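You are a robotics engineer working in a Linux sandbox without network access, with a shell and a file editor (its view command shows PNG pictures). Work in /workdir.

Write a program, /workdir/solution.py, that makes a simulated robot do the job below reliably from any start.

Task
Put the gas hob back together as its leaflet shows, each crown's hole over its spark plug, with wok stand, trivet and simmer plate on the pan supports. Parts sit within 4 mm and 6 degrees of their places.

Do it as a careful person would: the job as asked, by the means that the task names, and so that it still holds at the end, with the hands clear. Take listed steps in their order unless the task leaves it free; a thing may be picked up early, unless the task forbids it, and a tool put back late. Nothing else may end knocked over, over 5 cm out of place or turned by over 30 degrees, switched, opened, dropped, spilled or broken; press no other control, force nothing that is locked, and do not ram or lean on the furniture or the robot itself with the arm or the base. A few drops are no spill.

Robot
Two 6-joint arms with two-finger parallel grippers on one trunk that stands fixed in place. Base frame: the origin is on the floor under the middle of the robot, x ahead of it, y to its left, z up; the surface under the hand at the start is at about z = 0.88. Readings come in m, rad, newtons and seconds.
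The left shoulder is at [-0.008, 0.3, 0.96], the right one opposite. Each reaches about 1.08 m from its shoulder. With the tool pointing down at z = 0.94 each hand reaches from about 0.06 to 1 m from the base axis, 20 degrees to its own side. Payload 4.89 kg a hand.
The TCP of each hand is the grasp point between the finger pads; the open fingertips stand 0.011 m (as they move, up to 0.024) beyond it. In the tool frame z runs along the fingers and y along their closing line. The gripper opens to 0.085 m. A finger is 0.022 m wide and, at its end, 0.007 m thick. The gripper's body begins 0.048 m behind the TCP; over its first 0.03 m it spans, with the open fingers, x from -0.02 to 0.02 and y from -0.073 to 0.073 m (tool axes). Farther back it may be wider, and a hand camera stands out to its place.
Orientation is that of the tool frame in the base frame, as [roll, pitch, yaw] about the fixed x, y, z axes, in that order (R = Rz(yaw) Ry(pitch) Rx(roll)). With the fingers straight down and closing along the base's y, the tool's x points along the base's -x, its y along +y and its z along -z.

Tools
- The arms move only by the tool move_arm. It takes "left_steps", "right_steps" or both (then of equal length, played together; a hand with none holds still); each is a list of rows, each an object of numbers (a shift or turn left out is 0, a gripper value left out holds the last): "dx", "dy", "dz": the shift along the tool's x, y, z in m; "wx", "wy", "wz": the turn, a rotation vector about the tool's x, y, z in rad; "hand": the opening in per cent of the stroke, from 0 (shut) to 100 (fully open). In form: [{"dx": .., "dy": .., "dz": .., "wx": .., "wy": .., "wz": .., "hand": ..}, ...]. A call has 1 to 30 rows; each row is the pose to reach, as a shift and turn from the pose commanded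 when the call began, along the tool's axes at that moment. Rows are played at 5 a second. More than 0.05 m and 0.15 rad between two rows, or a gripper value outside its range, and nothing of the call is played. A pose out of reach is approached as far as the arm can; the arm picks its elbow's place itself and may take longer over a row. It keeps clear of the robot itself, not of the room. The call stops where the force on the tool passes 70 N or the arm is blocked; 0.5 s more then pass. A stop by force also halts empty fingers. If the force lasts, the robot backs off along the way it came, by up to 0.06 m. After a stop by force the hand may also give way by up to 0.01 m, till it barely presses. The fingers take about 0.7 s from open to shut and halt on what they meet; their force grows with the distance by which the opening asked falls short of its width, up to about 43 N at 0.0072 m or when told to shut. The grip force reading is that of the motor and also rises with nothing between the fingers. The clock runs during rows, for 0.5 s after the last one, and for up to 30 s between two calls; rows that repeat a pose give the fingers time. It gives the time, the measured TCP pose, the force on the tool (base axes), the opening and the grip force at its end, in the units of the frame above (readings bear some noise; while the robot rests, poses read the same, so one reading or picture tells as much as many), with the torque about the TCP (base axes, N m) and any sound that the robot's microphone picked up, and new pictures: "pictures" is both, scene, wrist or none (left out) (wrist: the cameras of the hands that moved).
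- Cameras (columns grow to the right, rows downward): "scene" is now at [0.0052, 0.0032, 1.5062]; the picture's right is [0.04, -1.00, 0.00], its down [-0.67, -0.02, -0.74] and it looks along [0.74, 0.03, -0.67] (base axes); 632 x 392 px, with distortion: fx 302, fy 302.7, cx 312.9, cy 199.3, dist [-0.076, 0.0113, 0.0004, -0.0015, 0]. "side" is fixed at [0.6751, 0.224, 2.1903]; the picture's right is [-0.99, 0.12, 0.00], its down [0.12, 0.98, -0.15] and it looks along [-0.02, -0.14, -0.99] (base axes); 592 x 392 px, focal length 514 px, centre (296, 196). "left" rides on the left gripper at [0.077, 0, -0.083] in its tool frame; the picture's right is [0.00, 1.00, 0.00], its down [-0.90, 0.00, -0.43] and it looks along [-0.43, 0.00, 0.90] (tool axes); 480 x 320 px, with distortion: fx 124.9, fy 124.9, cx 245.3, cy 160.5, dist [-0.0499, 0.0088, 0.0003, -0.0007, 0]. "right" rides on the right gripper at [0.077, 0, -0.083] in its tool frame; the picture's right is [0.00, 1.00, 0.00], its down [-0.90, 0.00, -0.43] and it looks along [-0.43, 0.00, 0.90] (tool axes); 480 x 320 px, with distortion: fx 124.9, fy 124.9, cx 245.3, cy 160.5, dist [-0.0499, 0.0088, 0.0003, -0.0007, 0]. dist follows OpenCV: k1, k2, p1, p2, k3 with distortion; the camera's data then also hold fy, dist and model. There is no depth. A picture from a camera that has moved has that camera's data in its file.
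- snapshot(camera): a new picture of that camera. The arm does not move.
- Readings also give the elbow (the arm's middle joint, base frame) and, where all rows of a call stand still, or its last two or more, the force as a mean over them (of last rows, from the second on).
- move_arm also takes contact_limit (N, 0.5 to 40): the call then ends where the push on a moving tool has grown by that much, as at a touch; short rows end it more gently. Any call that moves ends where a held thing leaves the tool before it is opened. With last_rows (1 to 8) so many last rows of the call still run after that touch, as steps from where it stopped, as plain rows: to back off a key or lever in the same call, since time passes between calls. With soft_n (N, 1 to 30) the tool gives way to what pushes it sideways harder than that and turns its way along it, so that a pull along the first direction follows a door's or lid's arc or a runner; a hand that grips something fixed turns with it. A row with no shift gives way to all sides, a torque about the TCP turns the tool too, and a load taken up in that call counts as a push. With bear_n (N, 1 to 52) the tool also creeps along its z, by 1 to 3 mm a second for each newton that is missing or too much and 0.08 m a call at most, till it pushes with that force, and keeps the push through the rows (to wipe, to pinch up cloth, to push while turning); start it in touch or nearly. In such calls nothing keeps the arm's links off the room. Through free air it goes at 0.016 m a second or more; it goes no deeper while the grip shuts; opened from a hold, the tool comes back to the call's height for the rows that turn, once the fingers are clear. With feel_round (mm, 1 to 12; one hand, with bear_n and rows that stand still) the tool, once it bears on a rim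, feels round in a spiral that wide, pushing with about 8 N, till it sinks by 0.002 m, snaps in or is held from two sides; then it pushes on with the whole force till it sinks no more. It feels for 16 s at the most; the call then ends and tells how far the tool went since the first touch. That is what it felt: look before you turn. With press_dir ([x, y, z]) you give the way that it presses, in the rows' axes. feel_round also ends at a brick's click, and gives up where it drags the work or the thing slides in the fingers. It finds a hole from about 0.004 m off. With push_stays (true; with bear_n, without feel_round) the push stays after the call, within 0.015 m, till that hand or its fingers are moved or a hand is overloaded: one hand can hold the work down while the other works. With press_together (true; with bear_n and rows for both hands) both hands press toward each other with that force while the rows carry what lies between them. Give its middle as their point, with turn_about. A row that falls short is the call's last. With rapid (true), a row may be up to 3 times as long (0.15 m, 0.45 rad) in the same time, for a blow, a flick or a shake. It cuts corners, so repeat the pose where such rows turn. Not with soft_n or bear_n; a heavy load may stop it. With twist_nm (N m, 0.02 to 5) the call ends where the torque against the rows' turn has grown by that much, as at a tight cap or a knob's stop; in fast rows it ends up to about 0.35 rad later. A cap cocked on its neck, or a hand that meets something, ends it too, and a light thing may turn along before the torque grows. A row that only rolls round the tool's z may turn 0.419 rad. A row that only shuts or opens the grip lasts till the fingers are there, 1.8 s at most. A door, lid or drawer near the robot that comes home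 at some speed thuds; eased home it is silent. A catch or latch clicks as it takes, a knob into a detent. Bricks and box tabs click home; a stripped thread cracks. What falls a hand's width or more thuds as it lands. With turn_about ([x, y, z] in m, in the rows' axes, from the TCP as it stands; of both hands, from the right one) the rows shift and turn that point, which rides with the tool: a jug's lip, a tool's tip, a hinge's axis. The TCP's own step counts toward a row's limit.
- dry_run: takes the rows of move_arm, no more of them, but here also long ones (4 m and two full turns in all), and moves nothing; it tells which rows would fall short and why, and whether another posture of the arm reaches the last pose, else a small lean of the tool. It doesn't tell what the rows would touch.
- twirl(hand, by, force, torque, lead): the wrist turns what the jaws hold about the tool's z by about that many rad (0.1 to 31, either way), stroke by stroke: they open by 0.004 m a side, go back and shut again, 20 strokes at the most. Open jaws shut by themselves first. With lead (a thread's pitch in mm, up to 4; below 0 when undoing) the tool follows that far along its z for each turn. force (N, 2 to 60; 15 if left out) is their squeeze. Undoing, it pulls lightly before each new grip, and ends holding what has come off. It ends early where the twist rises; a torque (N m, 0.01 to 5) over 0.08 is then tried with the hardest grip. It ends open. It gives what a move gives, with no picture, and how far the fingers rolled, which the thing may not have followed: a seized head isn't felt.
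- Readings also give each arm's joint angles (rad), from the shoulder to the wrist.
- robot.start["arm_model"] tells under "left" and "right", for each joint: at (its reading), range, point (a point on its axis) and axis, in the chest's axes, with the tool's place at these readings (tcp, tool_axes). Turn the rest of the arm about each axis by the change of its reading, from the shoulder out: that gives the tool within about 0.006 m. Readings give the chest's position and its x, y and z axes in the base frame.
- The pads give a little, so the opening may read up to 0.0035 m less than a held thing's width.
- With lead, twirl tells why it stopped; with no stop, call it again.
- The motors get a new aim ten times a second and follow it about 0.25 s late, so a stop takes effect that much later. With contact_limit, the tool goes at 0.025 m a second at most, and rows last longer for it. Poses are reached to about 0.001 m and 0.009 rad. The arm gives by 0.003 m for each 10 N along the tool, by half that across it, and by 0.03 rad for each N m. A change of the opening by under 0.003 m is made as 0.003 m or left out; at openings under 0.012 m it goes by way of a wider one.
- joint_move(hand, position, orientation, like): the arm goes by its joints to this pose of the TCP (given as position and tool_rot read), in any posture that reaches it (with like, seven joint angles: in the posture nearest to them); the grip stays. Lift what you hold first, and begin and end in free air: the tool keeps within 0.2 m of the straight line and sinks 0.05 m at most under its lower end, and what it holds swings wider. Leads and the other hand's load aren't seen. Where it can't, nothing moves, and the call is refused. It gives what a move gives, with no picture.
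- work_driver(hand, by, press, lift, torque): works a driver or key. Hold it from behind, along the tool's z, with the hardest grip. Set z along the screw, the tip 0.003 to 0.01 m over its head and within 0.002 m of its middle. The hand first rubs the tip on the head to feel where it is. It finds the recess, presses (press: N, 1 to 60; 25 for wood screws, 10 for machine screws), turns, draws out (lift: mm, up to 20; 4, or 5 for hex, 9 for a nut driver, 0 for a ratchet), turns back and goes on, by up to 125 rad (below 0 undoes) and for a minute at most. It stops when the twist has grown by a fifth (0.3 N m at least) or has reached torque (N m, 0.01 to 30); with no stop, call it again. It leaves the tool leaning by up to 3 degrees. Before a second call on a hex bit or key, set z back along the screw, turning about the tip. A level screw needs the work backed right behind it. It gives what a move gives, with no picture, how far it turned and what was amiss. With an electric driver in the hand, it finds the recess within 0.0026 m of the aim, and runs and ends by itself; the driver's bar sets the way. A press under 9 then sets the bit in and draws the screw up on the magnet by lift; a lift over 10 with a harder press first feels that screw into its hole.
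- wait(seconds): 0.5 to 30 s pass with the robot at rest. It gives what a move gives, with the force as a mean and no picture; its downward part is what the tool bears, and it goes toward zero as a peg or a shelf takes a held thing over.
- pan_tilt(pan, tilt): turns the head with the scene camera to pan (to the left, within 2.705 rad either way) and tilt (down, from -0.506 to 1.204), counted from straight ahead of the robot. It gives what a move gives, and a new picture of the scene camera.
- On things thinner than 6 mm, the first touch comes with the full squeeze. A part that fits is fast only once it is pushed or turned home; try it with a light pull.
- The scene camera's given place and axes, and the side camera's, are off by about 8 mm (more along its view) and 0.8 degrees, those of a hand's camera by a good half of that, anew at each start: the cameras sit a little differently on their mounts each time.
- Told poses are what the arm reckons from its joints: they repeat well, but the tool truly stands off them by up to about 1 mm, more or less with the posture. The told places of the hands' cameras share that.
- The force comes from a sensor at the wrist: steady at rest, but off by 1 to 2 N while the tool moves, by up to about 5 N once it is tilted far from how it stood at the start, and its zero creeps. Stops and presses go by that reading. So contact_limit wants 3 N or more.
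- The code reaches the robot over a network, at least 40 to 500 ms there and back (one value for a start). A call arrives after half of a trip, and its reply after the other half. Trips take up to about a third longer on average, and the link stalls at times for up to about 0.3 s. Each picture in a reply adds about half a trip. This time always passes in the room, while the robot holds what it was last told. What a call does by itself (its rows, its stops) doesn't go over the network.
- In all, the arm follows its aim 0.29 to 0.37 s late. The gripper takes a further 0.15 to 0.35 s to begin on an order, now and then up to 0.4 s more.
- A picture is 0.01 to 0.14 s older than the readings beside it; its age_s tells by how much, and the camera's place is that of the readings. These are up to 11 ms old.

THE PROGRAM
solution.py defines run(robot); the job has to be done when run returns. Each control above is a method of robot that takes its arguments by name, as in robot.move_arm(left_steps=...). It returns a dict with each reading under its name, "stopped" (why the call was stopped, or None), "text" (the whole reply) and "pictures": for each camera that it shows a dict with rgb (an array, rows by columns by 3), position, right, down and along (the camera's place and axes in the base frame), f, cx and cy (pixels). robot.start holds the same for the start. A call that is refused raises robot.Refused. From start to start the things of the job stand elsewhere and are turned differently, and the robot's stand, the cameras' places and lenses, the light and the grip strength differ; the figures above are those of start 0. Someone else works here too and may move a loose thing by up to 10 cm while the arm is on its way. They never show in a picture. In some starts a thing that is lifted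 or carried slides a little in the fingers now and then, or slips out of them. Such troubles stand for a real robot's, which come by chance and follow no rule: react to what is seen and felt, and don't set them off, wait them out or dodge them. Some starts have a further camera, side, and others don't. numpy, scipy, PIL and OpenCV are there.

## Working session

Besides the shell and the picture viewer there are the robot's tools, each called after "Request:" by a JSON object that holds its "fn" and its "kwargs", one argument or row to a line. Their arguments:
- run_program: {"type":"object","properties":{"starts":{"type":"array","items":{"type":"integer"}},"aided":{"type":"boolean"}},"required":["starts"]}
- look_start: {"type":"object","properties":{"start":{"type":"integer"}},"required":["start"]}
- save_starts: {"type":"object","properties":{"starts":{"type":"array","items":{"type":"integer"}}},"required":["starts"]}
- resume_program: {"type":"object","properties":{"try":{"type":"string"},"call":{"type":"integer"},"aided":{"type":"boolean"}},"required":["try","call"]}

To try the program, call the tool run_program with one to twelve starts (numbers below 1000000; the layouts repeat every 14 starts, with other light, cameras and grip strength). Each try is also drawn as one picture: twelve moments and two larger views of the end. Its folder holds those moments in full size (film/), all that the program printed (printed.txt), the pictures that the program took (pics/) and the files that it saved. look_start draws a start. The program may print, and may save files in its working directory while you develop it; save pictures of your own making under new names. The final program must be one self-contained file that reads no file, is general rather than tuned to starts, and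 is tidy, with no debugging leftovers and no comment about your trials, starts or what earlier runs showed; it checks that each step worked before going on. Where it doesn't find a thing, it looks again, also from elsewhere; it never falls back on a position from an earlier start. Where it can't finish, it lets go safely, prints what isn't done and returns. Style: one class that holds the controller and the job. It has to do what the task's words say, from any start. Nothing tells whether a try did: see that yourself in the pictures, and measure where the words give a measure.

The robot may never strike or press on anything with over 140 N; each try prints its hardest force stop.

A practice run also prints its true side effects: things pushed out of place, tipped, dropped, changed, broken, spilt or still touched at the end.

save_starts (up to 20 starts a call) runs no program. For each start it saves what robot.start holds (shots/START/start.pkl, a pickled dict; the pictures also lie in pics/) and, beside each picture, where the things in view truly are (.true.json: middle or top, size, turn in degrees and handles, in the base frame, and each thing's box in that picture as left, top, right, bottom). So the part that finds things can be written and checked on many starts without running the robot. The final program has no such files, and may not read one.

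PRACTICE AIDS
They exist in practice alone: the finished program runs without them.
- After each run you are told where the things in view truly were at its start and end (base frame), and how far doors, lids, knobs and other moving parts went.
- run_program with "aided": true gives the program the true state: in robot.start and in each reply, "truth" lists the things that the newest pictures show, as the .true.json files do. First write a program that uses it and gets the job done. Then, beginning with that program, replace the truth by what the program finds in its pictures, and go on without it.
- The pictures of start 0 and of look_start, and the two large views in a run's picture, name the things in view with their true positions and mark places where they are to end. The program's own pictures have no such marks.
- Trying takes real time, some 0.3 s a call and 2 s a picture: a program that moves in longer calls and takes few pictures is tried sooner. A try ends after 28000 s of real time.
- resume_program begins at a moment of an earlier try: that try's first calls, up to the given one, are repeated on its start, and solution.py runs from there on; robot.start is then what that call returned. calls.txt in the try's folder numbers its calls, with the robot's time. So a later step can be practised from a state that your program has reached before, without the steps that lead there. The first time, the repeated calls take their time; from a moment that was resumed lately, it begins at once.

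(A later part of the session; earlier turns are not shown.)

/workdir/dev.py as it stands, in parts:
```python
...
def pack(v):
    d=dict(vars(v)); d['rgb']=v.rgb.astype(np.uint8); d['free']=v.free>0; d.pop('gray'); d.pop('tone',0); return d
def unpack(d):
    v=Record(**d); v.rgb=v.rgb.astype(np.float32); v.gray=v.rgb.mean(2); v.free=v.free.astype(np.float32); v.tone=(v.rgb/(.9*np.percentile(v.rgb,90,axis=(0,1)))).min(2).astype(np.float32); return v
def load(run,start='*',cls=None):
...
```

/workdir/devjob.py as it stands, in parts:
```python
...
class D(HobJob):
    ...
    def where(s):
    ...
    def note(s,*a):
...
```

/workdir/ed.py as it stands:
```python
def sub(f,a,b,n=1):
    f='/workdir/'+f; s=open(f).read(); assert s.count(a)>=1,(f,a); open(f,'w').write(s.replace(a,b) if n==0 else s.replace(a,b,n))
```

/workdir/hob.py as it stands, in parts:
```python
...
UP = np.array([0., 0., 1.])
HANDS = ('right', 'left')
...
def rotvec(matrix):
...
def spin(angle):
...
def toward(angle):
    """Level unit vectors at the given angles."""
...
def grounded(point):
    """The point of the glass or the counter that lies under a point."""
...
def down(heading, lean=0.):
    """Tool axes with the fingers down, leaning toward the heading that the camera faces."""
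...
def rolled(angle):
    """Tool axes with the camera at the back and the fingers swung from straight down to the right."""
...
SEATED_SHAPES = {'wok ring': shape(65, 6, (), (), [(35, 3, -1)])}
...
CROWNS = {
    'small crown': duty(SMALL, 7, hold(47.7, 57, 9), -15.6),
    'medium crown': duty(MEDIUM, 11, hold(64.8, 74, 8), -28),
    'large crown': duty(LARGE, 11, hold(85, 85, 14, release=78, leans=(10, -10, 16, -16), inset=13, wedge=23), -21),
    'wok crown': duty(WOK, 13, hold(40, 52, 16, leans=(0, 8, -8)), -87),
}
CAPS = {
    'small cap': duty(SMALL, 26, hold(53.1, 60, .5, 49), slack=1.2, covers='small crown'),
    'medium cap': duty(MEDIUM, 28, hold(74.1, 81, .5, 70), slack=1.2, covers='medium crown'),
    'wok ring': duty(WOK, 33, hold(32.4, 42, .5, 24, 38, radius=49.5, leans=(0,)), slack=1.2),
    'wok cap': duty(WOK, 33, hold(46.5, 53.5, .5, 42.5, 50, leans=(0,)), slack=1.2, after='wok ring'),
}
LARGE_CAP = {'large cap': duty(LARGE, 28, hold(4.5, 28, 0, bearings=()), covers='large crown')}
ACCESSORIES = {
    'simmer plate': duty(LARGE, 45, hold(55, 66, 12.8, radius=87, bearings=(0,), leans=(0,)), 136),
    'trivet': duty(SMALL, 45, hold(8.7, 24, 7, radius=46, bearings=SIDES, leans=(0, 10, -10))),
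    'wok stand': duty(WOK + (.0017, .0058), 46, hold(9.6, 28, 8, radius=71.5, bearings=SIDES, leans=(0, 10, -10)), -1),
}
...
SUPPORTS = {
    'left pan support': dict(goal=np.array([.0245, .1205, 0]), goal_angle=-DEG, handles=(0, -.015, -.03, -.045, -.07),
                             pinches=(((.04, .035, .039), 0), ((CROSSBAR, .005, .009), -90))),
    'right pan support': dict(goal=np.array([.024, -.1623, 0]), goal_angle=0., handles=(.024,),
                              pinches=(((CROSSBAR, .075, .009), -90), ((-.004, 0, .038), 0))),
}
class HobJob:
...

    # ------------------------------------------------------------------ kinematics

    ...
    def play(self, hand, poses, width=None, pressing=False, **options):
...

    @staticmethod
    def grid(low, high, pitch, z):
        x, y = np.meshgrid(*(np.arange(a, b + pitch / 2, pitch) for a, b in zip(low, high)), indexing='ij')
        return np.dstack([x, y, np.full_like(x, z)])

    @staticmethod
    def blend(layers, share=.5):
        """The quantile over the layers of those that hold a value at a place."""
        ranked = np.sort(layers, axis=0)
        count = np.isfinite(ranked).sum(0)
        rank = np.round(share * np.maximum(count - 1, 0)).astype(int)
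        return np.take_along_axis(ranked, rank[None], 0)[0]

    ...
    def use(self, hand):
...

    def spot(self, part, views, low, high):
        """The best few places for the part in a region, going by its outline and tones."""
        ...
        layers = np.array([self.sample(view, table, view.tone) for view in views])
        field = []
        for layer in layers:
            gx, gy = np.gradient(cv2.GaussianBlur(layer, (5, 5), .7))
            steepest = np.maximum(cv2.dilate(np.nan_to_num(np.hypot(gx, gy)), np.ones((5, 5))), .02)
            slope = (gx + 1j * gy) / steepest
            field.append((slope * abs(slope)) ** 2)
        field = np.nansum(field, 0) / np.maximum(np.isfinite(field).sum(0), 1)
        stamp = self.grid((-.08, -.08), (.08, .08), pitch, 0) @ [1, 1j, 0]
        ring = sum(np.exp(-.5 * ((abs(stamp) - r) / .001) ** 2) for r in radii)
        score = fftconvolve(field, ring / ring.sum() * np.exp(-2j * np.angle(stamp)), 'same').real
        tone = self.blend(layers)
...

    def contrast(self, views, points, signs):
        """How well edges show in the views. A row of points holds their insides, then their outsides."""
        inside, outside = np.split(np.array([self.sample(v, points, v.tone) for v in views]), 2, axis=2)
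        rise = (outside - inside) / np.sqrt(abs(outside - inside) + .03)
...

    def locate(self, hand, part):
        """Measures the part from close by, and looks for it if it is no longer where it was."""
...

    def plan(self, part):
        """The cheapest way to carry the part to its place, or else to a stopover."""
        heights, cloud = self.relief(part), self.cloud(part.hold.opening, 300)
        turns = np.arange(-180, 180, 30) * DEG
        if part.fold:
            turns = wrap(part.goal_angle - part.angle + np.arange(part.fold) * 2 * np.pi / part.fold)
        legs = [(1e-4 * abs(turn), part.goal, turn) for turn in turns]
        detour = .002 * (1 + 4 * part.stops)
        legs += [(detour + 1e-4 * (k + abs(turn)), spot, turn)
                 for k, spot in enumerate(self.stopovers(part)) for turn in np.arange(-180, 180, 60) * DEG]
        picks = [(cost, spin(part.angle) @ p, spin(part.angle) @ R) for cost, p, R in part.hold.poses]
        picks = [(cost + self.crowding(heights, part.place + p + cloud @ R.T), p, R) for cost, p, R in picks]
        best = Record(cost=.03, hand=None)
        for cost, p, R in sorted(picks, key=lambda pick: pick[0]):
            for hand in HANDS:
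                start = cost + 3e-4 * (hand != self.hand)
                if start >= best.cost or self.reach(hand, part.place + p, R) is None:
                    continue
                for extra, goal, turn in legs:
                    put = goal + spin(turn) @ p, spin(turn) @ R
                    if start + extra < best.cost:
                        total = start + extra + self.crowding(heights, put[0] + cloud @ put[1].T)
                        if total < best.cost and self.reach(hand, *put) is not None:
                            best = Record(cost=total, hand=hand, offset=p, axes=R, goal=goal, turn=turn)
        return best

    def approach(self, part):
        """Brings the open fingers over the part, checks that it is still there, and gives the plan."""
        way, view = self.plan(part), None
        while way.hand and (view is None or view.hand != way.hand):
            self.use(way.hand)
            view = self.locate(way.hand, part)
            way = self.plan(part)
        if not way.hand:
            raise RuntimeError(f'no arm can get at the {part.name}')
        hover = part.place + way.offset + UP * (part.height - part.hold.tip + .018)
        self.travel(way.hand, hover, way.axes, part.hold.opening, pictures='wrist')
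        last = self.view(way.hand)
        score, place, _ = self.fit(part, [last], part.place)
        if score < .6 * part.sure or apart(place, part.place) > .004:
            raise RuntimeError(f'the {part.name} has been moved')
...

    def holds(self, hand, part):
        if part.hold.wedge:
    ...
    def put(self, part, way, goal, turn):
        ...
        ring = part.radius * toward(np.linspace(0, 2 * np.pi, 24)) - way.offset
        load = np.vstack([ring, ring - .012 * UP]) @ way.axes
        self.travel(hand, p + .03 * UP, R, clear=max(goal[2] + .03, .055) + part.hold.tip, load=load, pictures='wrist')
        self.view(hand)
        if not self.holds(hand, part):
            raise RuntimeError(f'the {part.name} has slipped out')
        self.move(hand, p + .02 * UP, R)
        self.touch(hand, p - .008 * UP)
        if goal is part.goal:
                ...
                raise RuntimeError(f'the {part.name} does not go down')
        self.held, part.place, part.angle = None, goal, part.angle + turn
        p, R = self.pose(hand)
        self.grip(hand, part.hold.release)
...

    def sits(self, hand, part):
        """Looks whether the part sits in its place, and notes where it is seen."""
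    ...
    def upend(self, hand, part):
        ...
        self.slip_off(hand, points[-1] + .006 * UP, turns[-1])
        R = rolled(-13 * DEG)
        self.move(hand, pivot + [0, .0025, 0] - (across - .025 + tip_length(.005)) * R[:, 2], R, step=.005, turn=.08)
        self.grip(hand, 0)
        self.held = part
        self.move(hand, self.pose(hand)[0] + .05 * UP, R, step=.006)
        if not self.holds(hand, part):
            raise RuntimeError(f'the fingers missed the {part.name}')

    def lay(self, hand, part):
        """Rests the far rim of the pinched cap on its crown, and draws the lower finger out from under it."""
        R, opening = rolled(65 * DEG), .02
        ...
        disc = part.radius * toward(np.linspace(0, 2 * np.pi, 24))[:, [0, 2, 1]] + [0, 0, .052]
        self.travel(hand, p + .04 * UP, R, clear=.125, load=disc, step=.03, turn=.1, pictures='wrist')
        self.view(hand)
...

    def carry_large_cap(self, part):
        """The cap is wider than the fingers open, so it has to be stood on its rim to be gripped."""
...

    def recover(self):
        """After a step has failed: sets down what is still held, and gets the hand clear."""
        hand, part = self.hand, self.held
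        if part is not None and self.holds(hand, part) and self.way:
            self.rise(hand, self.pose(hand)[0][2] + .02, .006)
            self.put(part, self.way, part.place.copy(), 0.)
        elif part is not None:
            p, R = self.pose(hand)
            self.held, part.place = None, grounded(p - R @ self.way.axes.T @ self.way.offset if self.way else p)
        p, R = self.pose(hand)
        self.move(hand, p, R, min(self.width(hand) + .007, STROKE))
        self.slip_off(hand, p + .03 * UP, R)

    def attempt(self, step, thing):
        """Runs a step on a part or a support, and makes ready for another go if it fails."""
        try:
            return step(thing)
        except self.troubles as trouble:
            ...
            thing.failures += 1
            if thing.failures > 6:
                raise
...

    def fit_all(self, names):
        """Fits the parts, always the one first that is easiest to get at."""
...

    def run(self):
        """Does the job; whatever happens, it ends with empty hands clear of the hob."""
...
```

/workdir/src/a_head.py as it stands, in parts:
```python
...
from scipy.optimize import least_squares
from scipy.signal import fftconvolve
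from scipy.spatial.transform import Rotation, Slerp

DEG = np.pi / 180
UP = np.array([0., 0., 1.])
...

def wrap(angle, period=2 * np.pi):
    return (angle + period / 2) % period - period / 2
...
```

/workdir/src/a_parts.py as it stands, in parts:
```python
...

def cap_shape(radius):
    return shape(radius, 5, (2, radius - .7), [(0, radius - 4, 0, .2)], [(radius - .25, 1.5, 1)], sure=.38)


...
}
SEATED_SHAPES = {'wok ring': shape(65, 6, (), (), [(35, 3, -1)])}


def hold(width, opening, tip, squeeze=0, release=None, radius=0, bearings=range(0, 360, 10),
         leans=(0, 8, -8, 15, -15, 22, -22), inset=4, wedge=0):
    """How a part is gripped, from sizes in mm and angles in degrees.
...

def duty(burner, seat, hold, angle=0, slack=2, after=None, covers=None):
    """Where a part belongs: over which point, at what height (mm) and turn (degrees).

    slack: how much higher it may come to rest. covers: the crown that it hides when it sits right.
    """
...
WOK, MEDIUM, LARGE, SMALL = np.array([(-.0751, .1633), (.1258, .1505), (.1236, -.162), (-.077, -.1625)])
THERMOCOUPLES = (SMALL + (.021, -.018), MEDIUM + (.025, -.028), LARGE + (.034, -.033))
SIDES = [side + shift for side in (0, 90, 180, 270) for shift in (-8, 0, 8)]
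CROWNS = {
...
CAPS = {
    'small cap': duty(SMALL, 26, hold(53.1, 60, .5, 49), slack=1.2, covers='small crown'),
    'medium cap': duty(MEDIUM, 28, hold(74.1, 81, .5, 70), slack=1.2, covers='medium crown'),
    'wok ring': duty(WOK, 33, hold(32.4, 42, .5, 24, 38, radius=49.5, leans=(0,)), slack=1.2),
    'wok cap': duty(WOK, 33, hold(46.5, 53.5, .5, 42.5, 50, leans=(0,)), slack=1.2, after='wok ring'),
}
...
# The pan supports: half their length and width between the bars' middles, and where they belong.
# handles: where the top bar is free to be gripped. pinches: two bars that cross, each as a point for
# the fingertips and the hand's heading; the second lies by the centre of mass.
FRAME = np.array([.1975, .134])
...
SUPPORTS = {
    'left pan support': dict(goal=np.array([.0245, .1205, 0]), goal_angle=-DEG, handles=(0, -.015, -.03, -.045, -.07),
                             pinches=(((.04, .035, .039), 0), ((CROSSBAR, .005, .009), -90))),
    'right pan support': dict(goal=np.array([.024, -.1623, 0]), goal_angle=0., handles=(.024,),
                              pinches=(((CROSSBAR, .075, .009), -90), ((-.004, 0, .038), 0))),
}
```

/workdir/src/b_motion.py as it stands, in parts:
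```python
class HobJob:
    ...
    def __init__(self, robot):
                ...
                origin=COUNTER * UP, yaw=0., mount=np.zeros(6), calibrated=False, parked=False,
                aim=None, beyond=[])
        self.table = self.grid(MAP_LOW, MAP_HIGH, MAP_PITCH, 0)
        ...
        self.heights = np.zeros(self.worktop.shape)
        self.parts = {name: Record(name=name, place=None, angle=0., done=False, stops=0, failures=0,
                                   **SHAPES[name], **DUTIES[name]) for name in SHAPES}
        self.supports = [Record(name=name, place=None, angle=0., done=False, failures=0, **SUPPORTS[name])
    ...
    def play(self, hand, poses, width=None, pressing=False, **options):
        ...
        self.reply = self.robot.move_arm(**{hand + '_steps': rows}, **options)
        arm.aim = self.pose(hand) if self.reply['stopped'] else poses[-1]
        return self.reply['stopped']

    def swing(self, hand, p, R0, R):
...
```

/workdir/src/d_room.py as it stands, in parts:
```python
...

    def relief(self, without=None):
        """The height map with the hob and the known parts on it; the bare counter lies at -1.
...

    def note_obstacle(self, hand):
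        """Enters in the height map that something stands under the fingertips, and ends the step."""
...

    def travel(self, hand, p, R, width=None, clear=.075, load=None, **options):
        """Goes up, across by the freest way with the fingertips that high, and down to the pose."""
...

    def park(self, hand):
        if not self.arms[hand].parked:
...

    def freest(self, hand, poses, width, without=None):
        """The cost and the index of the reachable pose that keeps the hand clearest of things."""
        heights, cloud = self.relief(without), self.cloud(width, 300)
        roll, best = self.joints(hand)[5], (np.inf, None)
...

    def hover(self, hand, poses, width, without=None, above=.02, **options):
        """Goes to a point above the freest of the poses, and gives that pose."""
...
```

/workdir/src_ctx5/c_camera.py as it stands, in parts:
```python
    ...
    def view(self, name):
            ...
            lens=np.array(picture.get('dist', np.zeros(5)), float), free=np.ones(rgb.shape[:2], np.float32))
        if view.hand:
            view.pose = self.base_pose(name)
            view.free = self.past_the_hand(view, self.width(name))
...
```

View /workdir/v/a.png

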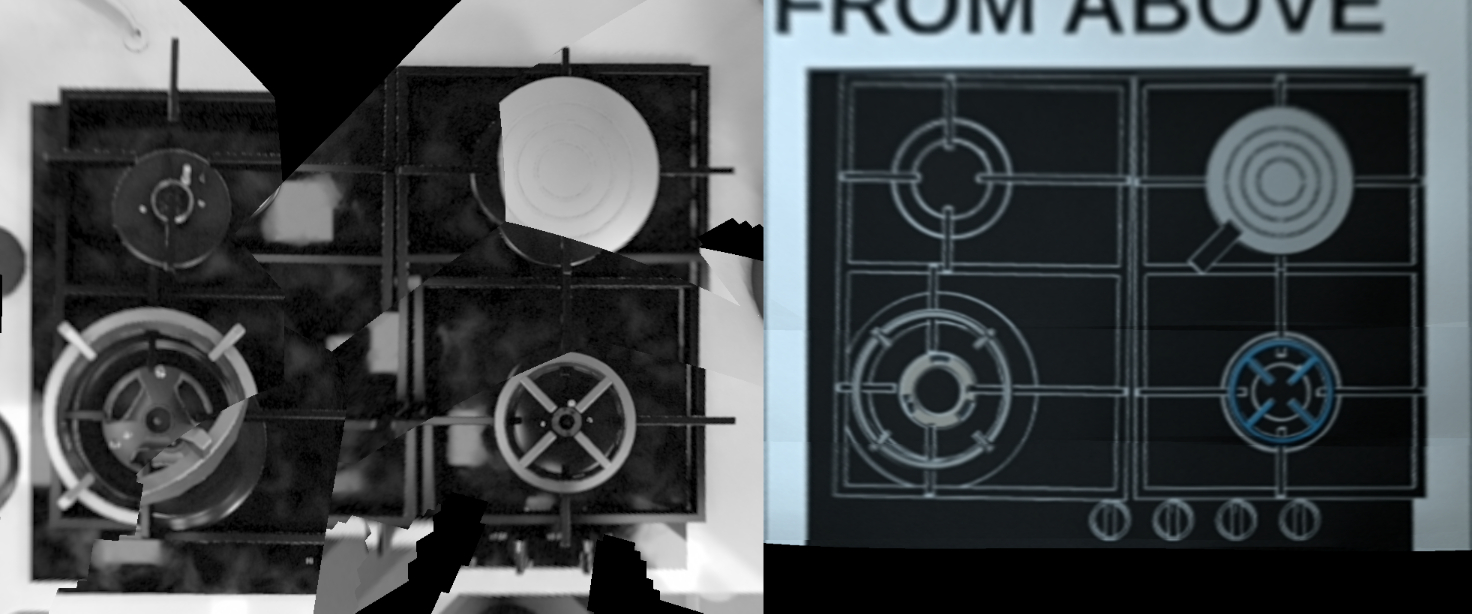

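```bash
cd /workdir && rm -rf src_ctx6 && cp -r src src_ctx6 && cat > e1.py <<'E'
from ed import sub
# ---- constants
sub('src/a_head.py',"from scipy.signal import fftconvolve\n","from scipy.signal import fftconvolve\nfrom scipy.sparse import diags\nfrom scipy.sparse.csgraph import dijkstra\n")
sub('src/a_head.py',"def wrap(angle","""def tipped(x, y):
    \"\"\"The turn about a level axis.\"\"\"
    return rot([x, y, 0])


def wrap(angle""")
sub('src/a_parts.py',"""THERMOCOUPLES = (SMALL + (.021, -.018), MEDIUM + (.025, -.028), LARGE + (.034, -.033))
""","""# What stands on the glass, as middle, radius and top: dishes, cups, thermocouples, spark plugs and knobs.
FIXTURES = [(WOK, .085, .013), (MEDIUM, .056, .009), (LARGE, .066, .009), (SMALL, .056, .009),
            (WOK, .048, .016), (MEDIUM, .02, .016), (LARGE, .024, .016), (SMALL, .016, .016),
            (MEDIUM + (.025, -.028), .006, .026), (LARGE + (.034, -.033), .006, .026),
            (SMALL + (.021, -.018), .006, .026), (WOK + (-.012, .029), .004, .026),
            (MEDIUM + (.023, -.012), .004, .026), (LARGE + (.035, -.013), .004, .026),
            (SMALL + (.017, -.005), .004, .026)] + [((-.2, -.06 * k), .02, .025) for k in range(4)]
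""")
sub('src/a_parts.py',"""def duty(burner, seat, hold, angle=0, slack=2, after=None, covers=None):""","""def duty(burner, seat, hold, angle=0, slack=2, after=None, covers=None):""")
sub('src/a_parts.py',"""hold(32.4, 42, .5, 24, 38, radius=49.5, leans=(0,)), slack=1.2),""","""hold(32.4, 42, .5, 24, 38, radius=49.5, leans=(0,)), slack=1.2,
                     covers='wok crown'),""")
sub('src/a_parts.py',"""slack=1.2, after='wok ring'),""","""slack=1.2,
                    covers='wok crown', after='wok ring'),""")
sub('src/a_parts.py',"covers: the crown that it hides when it sits right.","after: what has to be in place first. covers: its crown.")
sub('src/a_parts.py',"""def cap_shape(radius):
    return shape(radius, 5, (2, radius - .7), [(0, radius - 4, 0, .2)], [(radius - .25, 1.5, 1)], sure=.38)
""","""def cap_shape(radius, sign=1):
    return shape(radius, 5, (2, radius - .7), [(0, radius - 4, 0, .2)], [(radius - .25, 1.5, sign)], sure=.38)
""")
sub('src/a_parts.py',"""SEATED_SHAPES = {'wok ring': shape(65, 6, (), (), [(35, 3, -1)])}
""","""SEATED_SHAPES = {'wok ring': shape(65, 6, (), (), [(35, 3, -1)])}
# Against the black glass, the black parts may show lighter as well as darker.
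DIM_SHAPES = {'wok ring': shape(65, 6, (2, 64.5, 34), (), [(64.7, 1.5, 0), (34, 3, 0)]),
              **{name: cap_shape(1e3 * SHAPES[name]['radius'], 0) for name in SHAPES if 'cap' in name}}
""")
sub('src/a_parts.py',"""'left pan support': dict(goal=np.array([.0245, .1205, 0]), goal_angle=-DEG, handles=(0, -.015, -.03, -.045, -.07),
""","""'left pan support': dict(goal=np.array([.0245, .1205, 0]), goal_angle=-DEG, handles=(0, -.015, -.03, -.045, -.07),
                             crosses=(WOK + (.0017, .0058), MEDIUM + (0, .003)),
""")
sub('src/a_parts.py',"""goal_angle=0., handles=(.024,),
""","""goal_angle=0., handles=(.024,),
                              crosses=(SMALL, LARGE),
""")
sub('src/a_parts.py',"""# handles: where the top bar is free to be gripped. pinches: two bars that cross, each as a point for
# the fingertips and the hand's heading; the second lies by the centre of mass.""","""# handles: where the top bar is free to be gripped. crosses: where its raised fingers point. pinches: two
# bars that cross, each as a point for the fingertips and the hand's heading, the second by the centre of mass.""")
sub('src/a_parts.py',"""Record(name=name, place=None, angle=0., done=False, stops=0, failures=0,
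                                   **SHAPES[name], **DUTIES[name]) for name in SHAPES}""" ,"X") if 0 else None
sub('src/b_motion.py',"""Record(name=name, place=None, angle=0., done=False, stops=0, failures=0,
                                   **SHAPES[name], **DUTIES[name]) for name in SHAPES}""","""Record(name=name, place=None, angle=0., tilt=None, lost=False, done=False, shaken=False,
                                   stops=0, failures=0, **SHAPES[name], **DUTIES[name]) for name in SHAPES}""")
sub('src/b_motion.py',"aim=None, beyond=[])","aim=None, behind=None, beyond=[])")
sub('src/b_motion.py',"""        arm.aim = self.pose(hand) if self.reply['stopped'] else poses[-1]
""","""        arm.aim = self.pose(hand) if self.reply['stopped'] else poses[-1]
        arm.behind = poses[max(np.argmin([np.linalg.norm(p - arm.aim[0]) for p, _ in poses]) - 1, 0)]
""")
# ---- camera
sub('src/c_camera.py',"""        if view.hand:
            view.pose = self.base_pose(name)""","""        view.dim = np.sqrt(cv2.GaussianBlur(view.gray, (0, 0), .6) / 255)
        if view.hand:
            view.pose = self.base_pose(name)""")
sub('dev.py',"d.pop('tone',0);","d.pop('tone',0); d.pop('dim',0);")
sub('dev.py',"v.free=v.free.astype(np.float32);","v.free=v.free.astype(np.float32); v.dim=np.sqrt(cv2.GaussianBlur(v.gray,(0,0),.6)/255);")
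# ---- room
s=open('src/d_room.py').read(); a=s.index("    def relief("); b=s.index("    def note_obstacle")
s=s[:a]+'''    def relief(self, *without):
        """The height map with the hob, the supports and the other parts on it; the bare counter lies at -1."""
        heights = np.where(self.heights > 0, self.heights, -1)
        areas = [((abs(self.table) < GLASS).all(2), GLASS[2])]
        areas += [(apart(self.table, at(middle, 0)) < radius, top) for middle, radius, top in FIXTURES]
        areas += [(apart(self.table, part.place) < part.radius, part.place[2] + part.height)
                  for part in self.parts.values() if part.place is not None and part.name not in without]
        for support in self.supports:
            if support.done:
                x, y, _ = (self.table - support.goal).transpose(2, 0, 1)
                edge = np.maximum(abs(x) - FRAME[0], abs(y) - FRAME[1])
                areas.append(((edge < .005) & ((edge > -.005) | (abs(x - CROSSBAR) < .005)), .019))
                for cross in support.crosses:
                    off = abs(self.table[..., :2] - cross)
                    areas.append(((edge < .005) & (off.min(2) < .004) & (off.max(2) > .03), .051))
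        for area, top in areas:
            heights[area] = np.maximum(heights[area], top)
        return heights

'''+s[b:]
a=s.index("    def travel("); b=s.index("    def park")
s=s[:a]+'''    def lane(self, part, start, end):
        """The way for a part that leads over the fewest things and keeps over the counter, in case it falls."""
        heights, table = self.relief(part.name)[::3, ::3], self.table[::3, ::3]
        void = (table[..., 0] < -GLASS[0] - .03) & (table[..., 1] < GLASS[1] + .06) | (table[..., 0] < -.44)
        toll = 1
        for things, margin, price in ((heights > .014, .02, 6), (heights > .05, .06, 20), (void, 0, 20)):
            room = distance_transform_edt(~things) * 3 * MAP_PITCH - part.radius
            toll = toll + price * np.clip((margin - room) / (part.radius + margin), 0, 1)
        steps = [(i, j) for i, j in product(range(-2, 3), repeat=2) if np.gcd(i, j) == 1]
        offsets = [i * toll.shape[1] + j for i, j in steps]
        toll[:, [0, 1, -2, -1]] = 1e3
        graph = diags(toll.ravel()) @ diags(np.hypot(*np.transpose(steps)), offsets, (toll.size,) * 2)
        table = table.reshape(-1, 3)
        cell, last = (apart(table, p).argmin() for p in (start, end))
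        onward, points = dijkstra(graph, indices=last, return_predecessors=True)[1], [start]
        while cell != last:
            cell = onward[cell]
            points.append(at(table[cell], start[2]))
        points = np.array(points + [end])
        run = np.r_[0, np.cumsum(apart(points[1:], points[:-1]) + 1e-9)]
        points = interp1d(run, points, axis=0)(np.linspace(0, run[-1], 31))
        return np.vstack([start, gaussian_filter1d(points, 1, axis=0, mode='nearest')[1:-1], end])

    def travel(self, hand, p, R, width=None, clear=.075, load=None, **options):
        """Goes up, across by the freest way with the fingertips that high, and down to the pose.

        load: points of the part that it holds, in the tool's axes.
        """
        p0, R0 = self.pose(hand)
        swing = self.swing(hand, p, R0, R)
        heights, cloud = self.relief(), self.cloud(max(self.width(hand), width or 0), 30)
        shares, routes = np.linspace(0, 1, 31), []
        vias = [(p0 + p) / 2, *self.grid((-.3, -.05), (.1, .55), .15, 0).reshape(-1, 3)]
        ways = [(interp1d([0, .5, 1], [p0, via, p], axis=0)(shares), np.zeros(3), 0) for via in vias]
        if load is not None:
            heights, cloud, middle = self.relief(self.held.name), np.vstack([cloud, load]), load.mean(0)
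            ways = [(way, offset, .5) for way, offset, _ in ways]
            ways.append((self.lane(self.held, p0 + R0 @ middle, p + R @ middle), middle, 0))
        levels = clear + tip_length(min(self.width(hand), STROKE if width is None else width)) + np.array([0, .02, .045, .075])
        for (early, late), level in product(((0, 1), (0, .5), (.5, 1), (.3, .7)), levels):
            turns = swing(np.clip((shares - early) / (late - early), 0, 1))
            turned, ends = cloud @ turns.as_matrix().transpose(0, 2, 1), np.maximum([p0[2], p[2]], level)
            for (way, offset, extra), high in product(ways, (False, True)):
                points = way - turns.apply(offset)
                points[:, 2] = np.interp(shares, [0, .5, 1], [ends[0], ends.max() if high else ends.mean(), ends[1]])
                cost = np.linalg.norm(np.diff([p0, *points, p], axis=0), axis=1).sum() - .01 * (late - early) + extra
                routes.append((cost + 300 * self.crowding(heights, points[:, None] + turned), points, turns))
        for _, points, turns in sorted(routes, key=lambda route: route[0]):
            if all(self.solve(hand, points[k], turns[k].as_matrix()) is not None for k in (15, 8, 22)):
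                return self.follow(hand, np.vstack([p0, points, p]), turns[np.r_[0, :31, 30]], width, **options)
        raise RuntimeError(f'no way leads the {hand} arm there')

'''+s[b:]
s=s.replace("def freest(self, hand, poses, width, without=None):","def freest(self, hand, poses, width, without=()):").replace("heights, cloud = self.relief(without), self.cloud(width, 300)","heights, cloud = self.relief(*without), self.cloud(width, 300)").replace("def hover(self, hand, poses, width, without=None,","def hover(self, hand, poses, width, without=(),")
open('src/d_room.py','w').write(s)
E
python e1.py && grep -n "relief(\|hover(" src/*.py | grep -v "def "
```

```text
src/d_room.py:85:        heights, table = self.relief(part.name)[::3, ::3], self.table[::3, ::3]
src/d_room.py:113:        heights, cloud = self.relief(), self.cloud(max(self.width(hand), width or 0), 30)
src/d_room.py:118:            heights, cloud, middle = self.relief(self.held.name), np.vstack([cloud, load]), load.mean(0)
src/d_room.py:147:        heights, cloud = self.relief(*without), self.cloud(width, 300)
src/f_carry.py:40:        room = distance_transform_edt(self.worktop & (self.relief(part) < 0)) * MAP_PITCH - part.radius
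src/f_carry.py:53:        heights, cloud = self.relief(part), self.cloud(part.hold.opening, 300)
src/g_cap.py:6:        heights, cloud, opening = self.relief(part), self.cloud(.05, 100), .05
src/g_cap.py:84:            p, R = self.hover(hand, poses, 0, part, .012, clear=part.goal[2] + .015)
src/h_supports.py:81:            start, R = self.hover(hand, poses, .04, above=.06 - point[2], clear=.06)
```

```bash
cd /workdir && cat > e2.py <<'E'
from ed import sub
sub('src/d_room.py',"points[:, 2] = np.interp(shares, [0, .5, 1], [ends[0], ends.max() if high else ends.mean(), ends[1]])","points[:, 2] = ends.max() if high else np.interp(shares, [0, 1], ends)")
sub('src/b_motion.py',"tilt=None, lost=False, done=False, shaken=False,\n                                   stops=0,","tilt=np.eye(3), done=False, astray=False,\n                                   shaken=False, stops=0,")
sub('src/a_head.py','''def tipped(x, y):
    """The turn about a level axis."""
    return rot([x, y, 0])


''','')
# ---- finder
sub('src/e_find.py','''    def spot(self, part''','''    @staticmethod
    def grain(layers):
        """The run of the edges in some layers, as complex numbers of twice their angle."""
        field = []
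        for layer in layers:
            gx, gy = np.gradient(cv2.GaussianBlur(layer, (5, 5), .7))
            steepest = np.maximum(cv2.dilate(np.nan_to_num(np.hypot(gx, gy)), np.ones((5, 5))), .02)
            slope = (gx + 1j * gy) / steepest
            field.append((slope * abs(slope)) ** 2)
        return np.nansum(field, 0) / np.maximum(np.isfinite(field).sum(0), 1)

    def spot(self, part''')
sub('src/e_find.py','''        field = []
        for layer in layers:
            gx, gy = np.gradient(cv2.GaussianBlur(layer, (5, 5), .7))
            steepest = np.maximum(cv2.dilate(np.nan_to_num(np.hypot(gx, gy)), np.ones((5, 5))), .02)
            slope = (gx + 1j * gy) / steepest
            field.append((slope * abs(slope)) ** 2)
        field = np.nansum(field, 0) / np.maximum(np.isfinite(field).sum(0), 1)
        stamp =''','''        stamp =''')
sub('src/e_find.py',"fftconvolve(field, ring","fftconvolve(self.grain(layers), ring")
sub('src/e_find.py',"def contrast(self, views, points, signs):","def contrast(self, views, points, signs, image='tone'):")
sub('src/e_find.py',"self.sample(v, points, v.tone) for v in views]), 2, axis=2)","self.sample(v, points, vars(v)[image]) for v in views]), 2, axis=2)")
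open('src/e_find.py','a').write('''
    def spot_astray(self, model, views, middle):
        """The best place near a point for each of many tilts, as (match, pose), going by the outline.

        A pose is the place, the turn about x and y as the rise that it gives the rim, and the turn about z.
        """
        pitch, (z, *radii) = .002, model.outline
        margin = int(model.radius / pitch) + 6
        reach = .07 + margin * pitch
        tables = np.array([self.grid(middle[:2] - reach, middle[:2] + reach, pitch, level)
                           for level in np.arange(-.03, .115, pitch)])
        volume = np.array([self.grain([self.sample(v, table, v.dim) for v in views]) for table in tables])
        inner = np.array([(16, 44), (margin, tables.shape[1] - margin), (margin, tables.shape[2] - margin)])
        places = tables[tuple(slice(*span) for span in inner)].reshape(-1, 3)
        angles, found = np.linspace(0, 2 * np.pi, 40, endpoint=False), []
        for rise in product(np.arange(-3, 4) * .006, repeat=2):
            if np.hypot(*rise) < .0195:
                tilt, score = rot(np.r_[rise, 0] / model.radius), 0
                for r, angle in product(radii, angles):
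                    shift = np.roll(np.round(tilt @ at(r * toward(angle), z) / pitch).astype(int), 1)
                    block = volume[tuple(slice(*span) for span in inner + shift[:, None])]
                    score = score + (block * np.exp(-2j * angle)).real / (len(radii) * len(angles))
                found.append((score.max(), np.r_[places[score.argmax()], rise, 0]))
        return sorted(found, key=lambda pair: -pair[0])

    def fit_astray(self, model, views, pose):
        """The match and the pose of a part that may lie at any height and tilt, from a close guess."""
        def scores(poses, chosen):
            turns = Rotation.from_rotvec(poses[:, 3:] * [1, 1, 0] / model.radius) * Rotation.from_euler('z', poses[:, 5:])
            points = poses[:, None, :3] + model.pairs[:, chosen].reshape(-1, 3) @ turns.as_matrix().transpose(0, 2, 1)
            return self.contrast(views, points, model.signs[chosen], 'dim')

        steps = np.array([(*step, 0) for step in product((0, -1, 1), repeat=5)]) * [.5, .5, 1, 1, 1, 0]
        for size in (.002, .002, .001, .001, .0005):
            poses = pose + size * steps
            pose = poses[scores(poses, ~model.marks).argmax()]
        if model.fold:
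            poses = pose + np.outer(np.arange(0, 360 / model.fold, 1.5) * DEG, np.eye(6)[5])
            pose = poses[scores(poses, model.marks).argmax()]
        return scores(pose[None], slice(None))[0], pose

    def search_astray(self, part, views, middle):
        """The best match, place, tilt and turn of a part that has fallen near a point."""
        model = Record(**DIM_SHAPES.get(part.name, SHAPES[part.name]))
        fits = [(rough, *self.fit_astray(model, views, pose)) for rough, pose in self.spot_astray(model, views, middle)[:5]]
        rough, score, pose = max(fits, key=lambda fit: fit[0] + fit[1])
        return rough + score, pose[:3], rot(pose[3:] * [1, 1, 0] / part.radius), pose[5]
''')
# ---- carrying
s=open('src/f_carry.py').read(); a=s.index("    def locate("); b=s.index("    # ---------")
s=s[:a]+'''    def measure(self, hand, part):
        """Measures a part on the counter from close by; gives the view, or None if it is not about there."""
        for _ in range(3):
            guess, view = part.place, self.look_at(hand, part, part.place)
            fits = self.fit(part, [view], guess), self.search(part, [view], guess[:2] - .12, guess[:2] + .12)
            score, place, angle = max(fits, key=lambda fit: fit[0])
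            if score < part.sure:
                break
            part.place, part.angle, part.tilt, part.astray = place, angle, np.eye(3), False
            if apart(place, guess) < .02:
                return view
        return None

    def hunt(self, hand, part, middle):
        """Looks from several sides for a part that may lie anyhow near a point; gives a view if it is there."""
        views = [self.look_at(hand, part, at(middle, max(part.goal[2], .025)))]
        eye, R = self.camera(views[0])[0], self.pose(hand)[1]
        for shift in ((0, .08, 0), (.06, 0, 0), (0, -.08, 0)):
            views.append(self.look_down(hand, eye + R @ shift, headings=[np.arctan2(-R[1, 0], -R[0, 0]) / DEG]))
        score, place, tilt, angle = self.search_astray(part, [view for view in views if view], middle)
        self.note('hunt', score, place * 1e3, rotvec(tilt) / DEG, angle / DEG, 'from', middle * 1e3)
        if score < .3:
            return None
        part.place, part.angle, part.tilt, part.astray = place, angle, tilt, True
        if place[2] < .004 and place[1] - part.radius > GLASS[1] - .002:
            part.place = at(place, 0)
            return self.measure(hand, part)
        return views[0]

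    def locate(self, hand, part):
        """Finds the part: where it was, else near there, else anywhere on the counter, else farther round."""
        last = part.place
        view = None if part.astray else self.measure(hand, part)
        view = view or self.hunt(hand, part, last)
        if not view:
            self.survey(hand, [part])
            view = self.measure(hand, part)
        for shift in .09 * toward(np.arange(4) * np.pi / 2):
            with suppress(RuntimeError):
                view = view or self.hunt(hand, part, last + shift)
        if not view:
            part.place = last
            raise RuntimeError(f'the {part.name} is not to be found')
        return view

'''+s[b:]
open('src/f_carry.py','w').write(s)
F='src/f_carry.py'
sub(F,"self.relief(part) < 0","self.relief(part.name) < 0")
s=open(F).read(); a=s.index("    def plan("); b=s.index("    def holds(")
s=s[:a]+'''    def plan(self, part):
        """The cheapest way to carry the part to its place, or else to a stopover; one astray needs a stopover."""
        heights, cloud = self.relief(part.name), self.cloud(part.hold.opening, 300)
        seats = self.relief(part.name, part.covers, part.after)
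        turns = np.arange(-180, 180, 30) * DEG
        if part.fold:
            turns = wrap(part.goal_angle - part.angle + np.arange(part.fold) * 2 * np.pi / part.fold)
        legs = [(1e-4 * abs(turn), part.goal, turn) for turn in turns if not part.astray]
        detour = .002 * (1 + 4 * part.stops) * (not part.astray)
        legs += [(detour + 1e-4 * (k + abs(turn)), spot, turn)
                 for k, spot in enumerate(self.stopovers(part)) for turn in np.arange(-180, 180, 60) * DEG]
        picks = []
        for cost, p, R in part.hold.poses:
            p, R = spin(part.angle) @ p, spin(part.angle) @ R
            pick = part.place + part.tilt @ p, part.tilt @ R
            cost += self.crowding(heights, pick[0] + cloud @ pick[1].T) + .02 * abs(pick[1][2, 1])
            picks.append((cost, p, R, pick))
        best = Record(cost=.1 if part.astray else .03, hand=None)
        for cost, p, R, pick in sorted(picks, key=lambda pick: pick[0]):
            for hand in HANDS:
                start = cost + 3e-4 * (hand != self.hand)
                if start >= best.cost or self.reach(hand, *pick) is None:
                    continue
                for extra, goal, turn in legs:
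                    put = goal + spin(turn) @ p, spin(turn) @ R
                    if start + extra < best.cost:
                        total = start + extra + self.crowding(seats, put[0] + cloud @ put[1].T)
                        if total < best.cost and self.reach(hand, *put) is not None:
                            best = Record(cost=total, hand=hand, offset=p, axes=R, goal=goal, turn=turn)
        return best

    def approach(self, part, view=None):
        """Brings the open fingers over the part, checks that it is still there, and gives the plan."""
        way = self.plan(part)
        while way.hand and (view is None or view.hand != way.hand):
            self.use(way.hand)
            view = self.locate(way.hand, part)
            way = self.plan(part)
        if not way.hand:
            raise RuntimeError(f'no arm can get at the {part.name}')
        hover = part.place + part.tilt @ way.offset + UP * (part.height - part.hold.tip + .018)
        self.travel(way.hand, hover, part.tilt @ way.axes, part.hold.opening, pictures='wrist')
        last = self.view(way.hand)
        if not part.astray:
            score, place, _ = self.fit(part, [last], part.place)
            if score < .6 * part.sure or apart(place, part.place) > .004:
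                raise RuntimeError(f'the {part.name} has been moved')
            part.place = self.fit(part, [view, last], part.place)[1]
        return way

    def take(self, part, way):
        """Grips the part and lifts it a little."""
        hand, hold, p, R = way.hand, part.hold, part.place + part.tilt @ way.offset, part.tilt @ way.axes
        closing, doubt = tip_length(hold.width) - tip_length(hold.opening), .003 * part.astray
        self.move(hand, p + UP * (part.height - hold.tip + .003 + doubt), R)
        if hold.wedge:
            deep = p - hold.wedge * UP
            self.move(hand, deep, R, step=.004, pressing=True)
            self.play(hand, [(deep, spin(a * DEG) @ R) for a in (4, 8, 8, 0, -8, -8, 0) * 2 + (0,)], pressing=True)
        elif hold.tip < .002 or part.astray:
            self.touch(hand, p - UP * (closing + .005 - doubt / 2), 3)
            floor = self.pose(hand)[0][2] + closing + .0005
            if floor > p[2] + .003 + doubt:
                self.note_obstacle(hand)
            self.move(hand, at(p, floor), R)
        else:
            self.descend(hand, p)
        if not hold.wedge:
            self.grip(hand, hold.squeeze)
        sunk = p[2] - self.pose(hand)[0][2]
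        self.held, way.offset = part, way.offset - sunk * UP
        self.move(hand, p + (.02 - sunk) * UP, R, step=.004, pressing=True, pictures='wrist' if hold.wedge else 'none')
        if not self.holds(hand, part):
            raise RuntimeError(f'the fingers missed the {part.name}')
        if hold.wedge and not part.astray:
            p = self.pose(hand)[0]
            score, place, angle = self.fit(part, [self.view(hand)], p - way.offset)
            self.note('in hand', score, (p - place - way.offset) * 1e3, wrap(angle - part.angle) / DEG)
            if score > part.sure and abs(wrap(angle - part.angle)) < 10 * DEG:
                way.offset, way.turn, part.angle = p - place, way.turn - wrap(angle - part.angle), angle

'''+s[b:]
open(F,'w').write(s)
sub(F,"""        self.travel(hand, p + .03 * UP, R, clear=max(goal[2] + .03, .055) + part.hold.tip, load=load, pictures='wrist')
""","""        self.travel(hand, p + .02 * UP, R, clear=max(goal[2] + .02, .04) + part.hold.tip, load=load, step=.035,
                    pictures='wrist')
""")
sub(F,"""        self.move(hand, p + .02 * UP, R)
        self.touch(hand, p - .008 * UP)""","""        self.move(hand, p + .018 * UP, R)
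        self.touch(hand, p - .008 * UP)""")
sub(F,"""        self.held, part.place, part.angle = None, goal, part.angle + turn
""","""        self.held, part.place, part.angle, part.tilt, part.astray = None, goal, part.angle + turn, np.eye(3), False
""")
sub(F,"ring - .012 * UP","ring - .01 * UP")
s=open(F).read(); a=s.index("    def sits(")
s=s[:a]+'''    def inspect(self, part):
        """Looks whether the part sits in its place; if not, it is astray."""
        view = self.look_at(self.hand, part, part.goal)
        if part.covers and part.covers != 'wok crown':
            crown = self.parts[part.covers]
            rim = crown.goal + crown.height * UP + (crown.radius - .001) * toward(np.linspace(0, 2 * np.pi, 60))
            self.note('check', part.name, np.mean(self.sample(view, rim[None], view.tone) > .25))
            part.done = np.mean(self.sample(view, rim[None], view.tone) > .25) < .12
        else:
            model = Record(**SEATED_SHAPES.get(part.name, SHAPES[part.name]))
            score, place, angle = self.fit(model, [view], part.goal)
            twist = wrap(angle - part.goal_angle, 2 * np.pi / part.fold) if part.fold else 0
            self.note('check', part.name, score, (place - part.goal)[:2] * 1e3, twist / DEG)
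            part.done = score > model.sure and apart(place, part.goal) < .0028 and abs(twist) < 4.5 * DEG
        part.place, part.astray, part.shaken = part.goal, not part.done, False
        if not part.done:
            raise RuntimeError(f'the {part.name} does not sit right')

    def carry(self, part, view=None):
        """Takes the part to its place, or to a stopover on the way there."""
        way = self.way = self.approach(part, view)
        self.take(part, way)
        self.put(part, way, way.goal, way.turn)
        if way.goal is part.goal:
            self.inspect(part)
        else:
            part.stops = 0 if view else part.stops + 1

    def rescue(self, part):
        """Finds a part that is astray. A cap near its place is pushed home; all else goes to the counter."""
        view = self.locate(self.hand, part)
        off = np.linalg.norm(part.place - part.goal)
        if off < .014 and 'cap' in part.name:
            (self.drag if part.after else self.nudge)(self.hand, part)
            self.inspect(part)
        elif part.astray and part.name not in LARGE_CAP:
            self.carry(part, view)
        elif part.astray:
            self.push_to_edge(part)
'''
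open(F,'w').write(s)
# ---- large cap
G='src/g_cap.py'
sub(G,"self.relief(part), self.cloud(.05, 100)","self.relief(part.name), self.cloud(.05, 100)")
sub(G,"""        self.grip(hand, 0)
        self.held = part
        self.move(hand, self.pose(hand)[0] + .05 * UP, R, step=.006)
        if not""","""        self.grip(hand, 0)
        self.held, self.way = part, Record(offset=np.array([0, 0, -.052]), axes=np.eye(3))
        rolls = np.linspace(-13, 50, 22) * DEG
        turns = Rotation.from_matrix([rolled(a) for a in rolls])
        lift = np.interp(rolls, [-13 * DEG, 15 * DEG, 50 * DEG], [0, .004, .035])
        self.follow(hand, pivot + [0, .0025, 0] + np.outer(lift, UP) - turns.apply([0, 0, length]), turns,
                    step=.02, turn=.1, pressing=True)
        if not""")
sub(G,"""        R = rolled(-13 * DEG)
        self.move(hand, pivot + [0, .0025, 0] - (across - .025 + tip_length(.005)) * R[:, 2], R,""","""        R, length = rolled(-13 * DEG), across - .025 + tip_length(.005)
        self.move(hand, pivot + [0, .0025, 0] - length * R[:, 2], R,""")
sub(G,"clear=.125, load=disc","clear=.075, load=disc")
sub(G,"self.travel(hand, p + .04 * UP, R,","self.travel(hand, p + .025 * UP, R,")
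sub(G,"self.hover(hand, poses, 0, part, .012,","self.hover(hand, poses, 0, (part.name,), .012,")
s=open(G).read(); a=s.index("    def carry_large_cap(")
s=s[:a]+'''    def drag(self, hand, part):
        """Centres the cap inside the wok ring by bearing on it with the shut fingers."""
        top = part.place + UP * (part.height + tip_length(0))
        p, R = self.hover(hand, [(top, down(a * DEG)) for a in range(-180, 180, 30)], 0, above=.01)
        self.touch(hand, p - .008 * UP, 3)
        self.move(hand, self.pose(hand)[0] + at(part.goal - part.place, 0), R, step=.001, bear_n=4)
        self.rise(hand, .09)

    def carry_large_cap(self, part):
        """The cap is wider than the fingers open, so it has to be stood on its rim to be gripped."""
        self.locate(self.hand, part)
        self.push_to_edge(part)
        self.use('right')
        self.locate('right', part)
        if abs(part.place[1] - GLASS[1] - part.radius) > .006:
            raise RuntimeError(f'the {part.name} is not at the edge of the glass')
        self.upend('right', part)
        self.lay('right', part)
        self.nudge('right', part)
        self.inspect(part)
'''
open(G,'w').write(s)
# ---- job
I='src/i_job.py'
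s=open(I).read(); a=s.index("    def recover("); b=s.index("    def attempt("); c=s.index("    def fit_all("); d=s.index("    def run(")
s=s[:a]+'''    def recover(self):
        """After a step has failed: sets down what is still held, notes what fell, and gets the hand clear."""
        hand, part = self.hand, self.held
        if part is not None and self.holds(hand, part) and part.name not in LARGE_CAP:
            self.rise(hand, self.pose(hand)[0][2] + .02, .006)
            self.put(part, self.way, self.stopovers(part)[0] if part.astray else part.place.copy(), 0.)
        elif part is not None:
            p, R = self.arms[hand].behind
            self.held, part.place, part.astray = None, grounded(p - R @ self.way.axes.T @ self.way.offset), True
            for other in self.parts.values():
                if other.done and (other.name in ACCESSORIES) == (part.name in ACCESSORIES):
                    other.shaken |= apart(other.place, part.place) < other.radius + part.radius + .05
        p, R = self.pose(hand)
        self.move(hand, p, R, min(self.width(hand) + .007, STROKE))
        self.slip_off(hand, at(p, max(p[2], min(p[2] + .03, .13))), R)

'''+s[b:c]+'''    def next_step(self):
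        """What is to be done next and with which thing; None when all is in place."""
        parts = self.parts.values()
        covered = [part.covers for part in parts if part.done]
        for part in parts:
            if part.astray:
                return self.rescue, part
        for part in parts:
            if part.shaken and part.name not in covered:
                return self.inspect, part
        for step, names in ((self.carry, CROWNS), (self.carry, CAPS), (self.carry_large_cap, LARGE_CAP),
                            (self.fit_support, SUPPORTS), (self.carry, ACCESSORIES)):
            waiting = [thing for thing in (*parts, *self.supports) if thing.name in names and not thing.done]
            if waiting and step == self.carry:
                ready = [part for part in waiting if not part.after or self.parts[part.after].done]
                return step, min(ready, key=lambda part: self.plan(part).cost + .002 * part.failures)
            if waiting:
                return step, min(waiting, key=lambda thing: thing.place is not None)
        return None

    def work(self):
        self.prepare()
        for step, thing in iter(self.next_step, None):
            self.attempt(step, thing)

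'''+s[d:]
s=s.replace("thing.failures > 6","thing.failures > 9")
open(I,'w').write(s)
E
python e2.py && python build.py && grep -n "sits(" hob.py; cat t13.py | head -40; cat mock.py | head -50
```

```text
"plans on all layouts with truth places"
from mock import *
import json,time,sys
def truth(n):
    R,t=lib.toK(n); T={}
    for f in glob.glob(f'/workdir/shots/{n}/**/*.true.json',recursive=True):
        d=json.load(open(f)); d=d['things'] if isinstance(d,dict) else d
        for x in d:
            if 'centre' in x: T[x['name']]=(R.T@(np.array(x['centre'])-t)-[.7305,-.39,.88],np.radians(x.get('yaw',0))-np.arctan2(R[1,0],R[0,0]))
    return T
H0=load(34,14).D['heights']
def setup(n,cls=HobJob):
    J=cls(Bot(n)); frame(J,n); T=truth(n); J.hand='right' if n in(9,12) else 'left'; J.heights=H0.copy()
    for a in J.arms.values(): a.calibrated=True
    for k,P in J.parts.items():
        c,y=T[tn(k)]
        if 'simmer' in k: y=y-134*DEG; c=c-.0125*toward(y)
        P.place,P.angle=at(c,0),y; J.heights[apart(J.table,c)<P.radius+.02]=0
    J.heights[(J.heights<.04)&(J.table[...,0]<-.17)]=0
    return J
if __name__=='__main__':
  for n in map(int,sys.argv[1:]):
    J=setup(n); t0=time.time(); out=[]
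    for names in(CROWNS,CAPS,ACCESSORIES):
        parts=[J.parts[k] for k in names]
        for it in range(8):
            ready=[p for p in parts if not p.done and (not p.after or J.parts[p.after].done)]
            if not ready: break
            P,w=min(((p,J.plan(p)) for p in ready),key=lambda x:x[1].cost)
            if not w.hand: out.append('FAIL '+str([p.name for p in ready])); break
            J.hand=w.hand; P.done=w.goal is P.goal; P.place=w.goal; P.angle+=w.turn; P.stops+=1
            out.append(f"{P.name[0]}{P.name.split()[-1][:2]}:{w.hand[0]}{int(np.degrees(np.arccos(min(1,-w.axes[2,2])))+.5)}/{w.cost*1e3:.1f}"+('' if P.done else f'->{w.goal[0]:.2f},{w.goal[1]:.2f}'))
    print(n,int(time.time()-t0),' '.join(out))
"""kinematic stand-in: checks reach, row limits, link heights"""
from dev import *
import lib
class Bot:
    class Refused(Exception): pass
    def __init__(s,n): s.start=lib.start(n%14); s.r=dict(s.start); s.J=HobJob(s); s.n=0; s.t=0; s.low=9; s.log=[]
    def move_arm(s,**kw):
        h='left' if 'left_steps' in kw else 'right'; J=s.J; J.reply=s.r; p0,R0=J.pose(h); rows=kw[h+'_steps']; assert 1<=len(rows)<=30
        pp,Rp=p0,R0; s.r=r=dict(s.r); q0=J.joints(h)
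        for x in rows:
            p=p0+R0@[x.get(k,0) for k in('dx','dy','dz')]; R=R0@rot([x.get(k,0) for k in('wx','wy','wz')])
            assert np.linalg.norm(p-pp)<.0501 and np.linalg.norm(rotvec(Rp.T@R))<.1501,('row',np.linalg.norm(p-pp),np.linalg.norm(rotvec(Rp.T@R)))
            q=J.solve(h,p,R)
            if q is None: print('  UNREACH',h,p,R[:,2]); q=q0
            if abs(q-q0).max()>.6: print('  JUMP',h,p,q-q0)
            q0=q; pp,Rp=p,R; s.log.append((h,p,R,q))
            if 'hand' in x: r[h+'_grip_width']=x['hand']*.00085
        pb,Rb=J.to_base(h,p,R); r[h+'_position']=pb; r[h+'_tool_rot']=Rotation.from_matrix(Rb).as_euler('xyz'); r[h+'_joint angles']=np.insert(q,2,0)
        r['stopped']=None; s.n+=1; s.t+=len(rows)*.2+.8; r['time']=s.t; return r
def frame(J,n):
    R,t=lib.toK(n)
    for a in J.arms.values(): a.origin=R@[.7305,-.39,.88]+t; a.yaw=np.arctan2(R[1,0],R[0,0])
```

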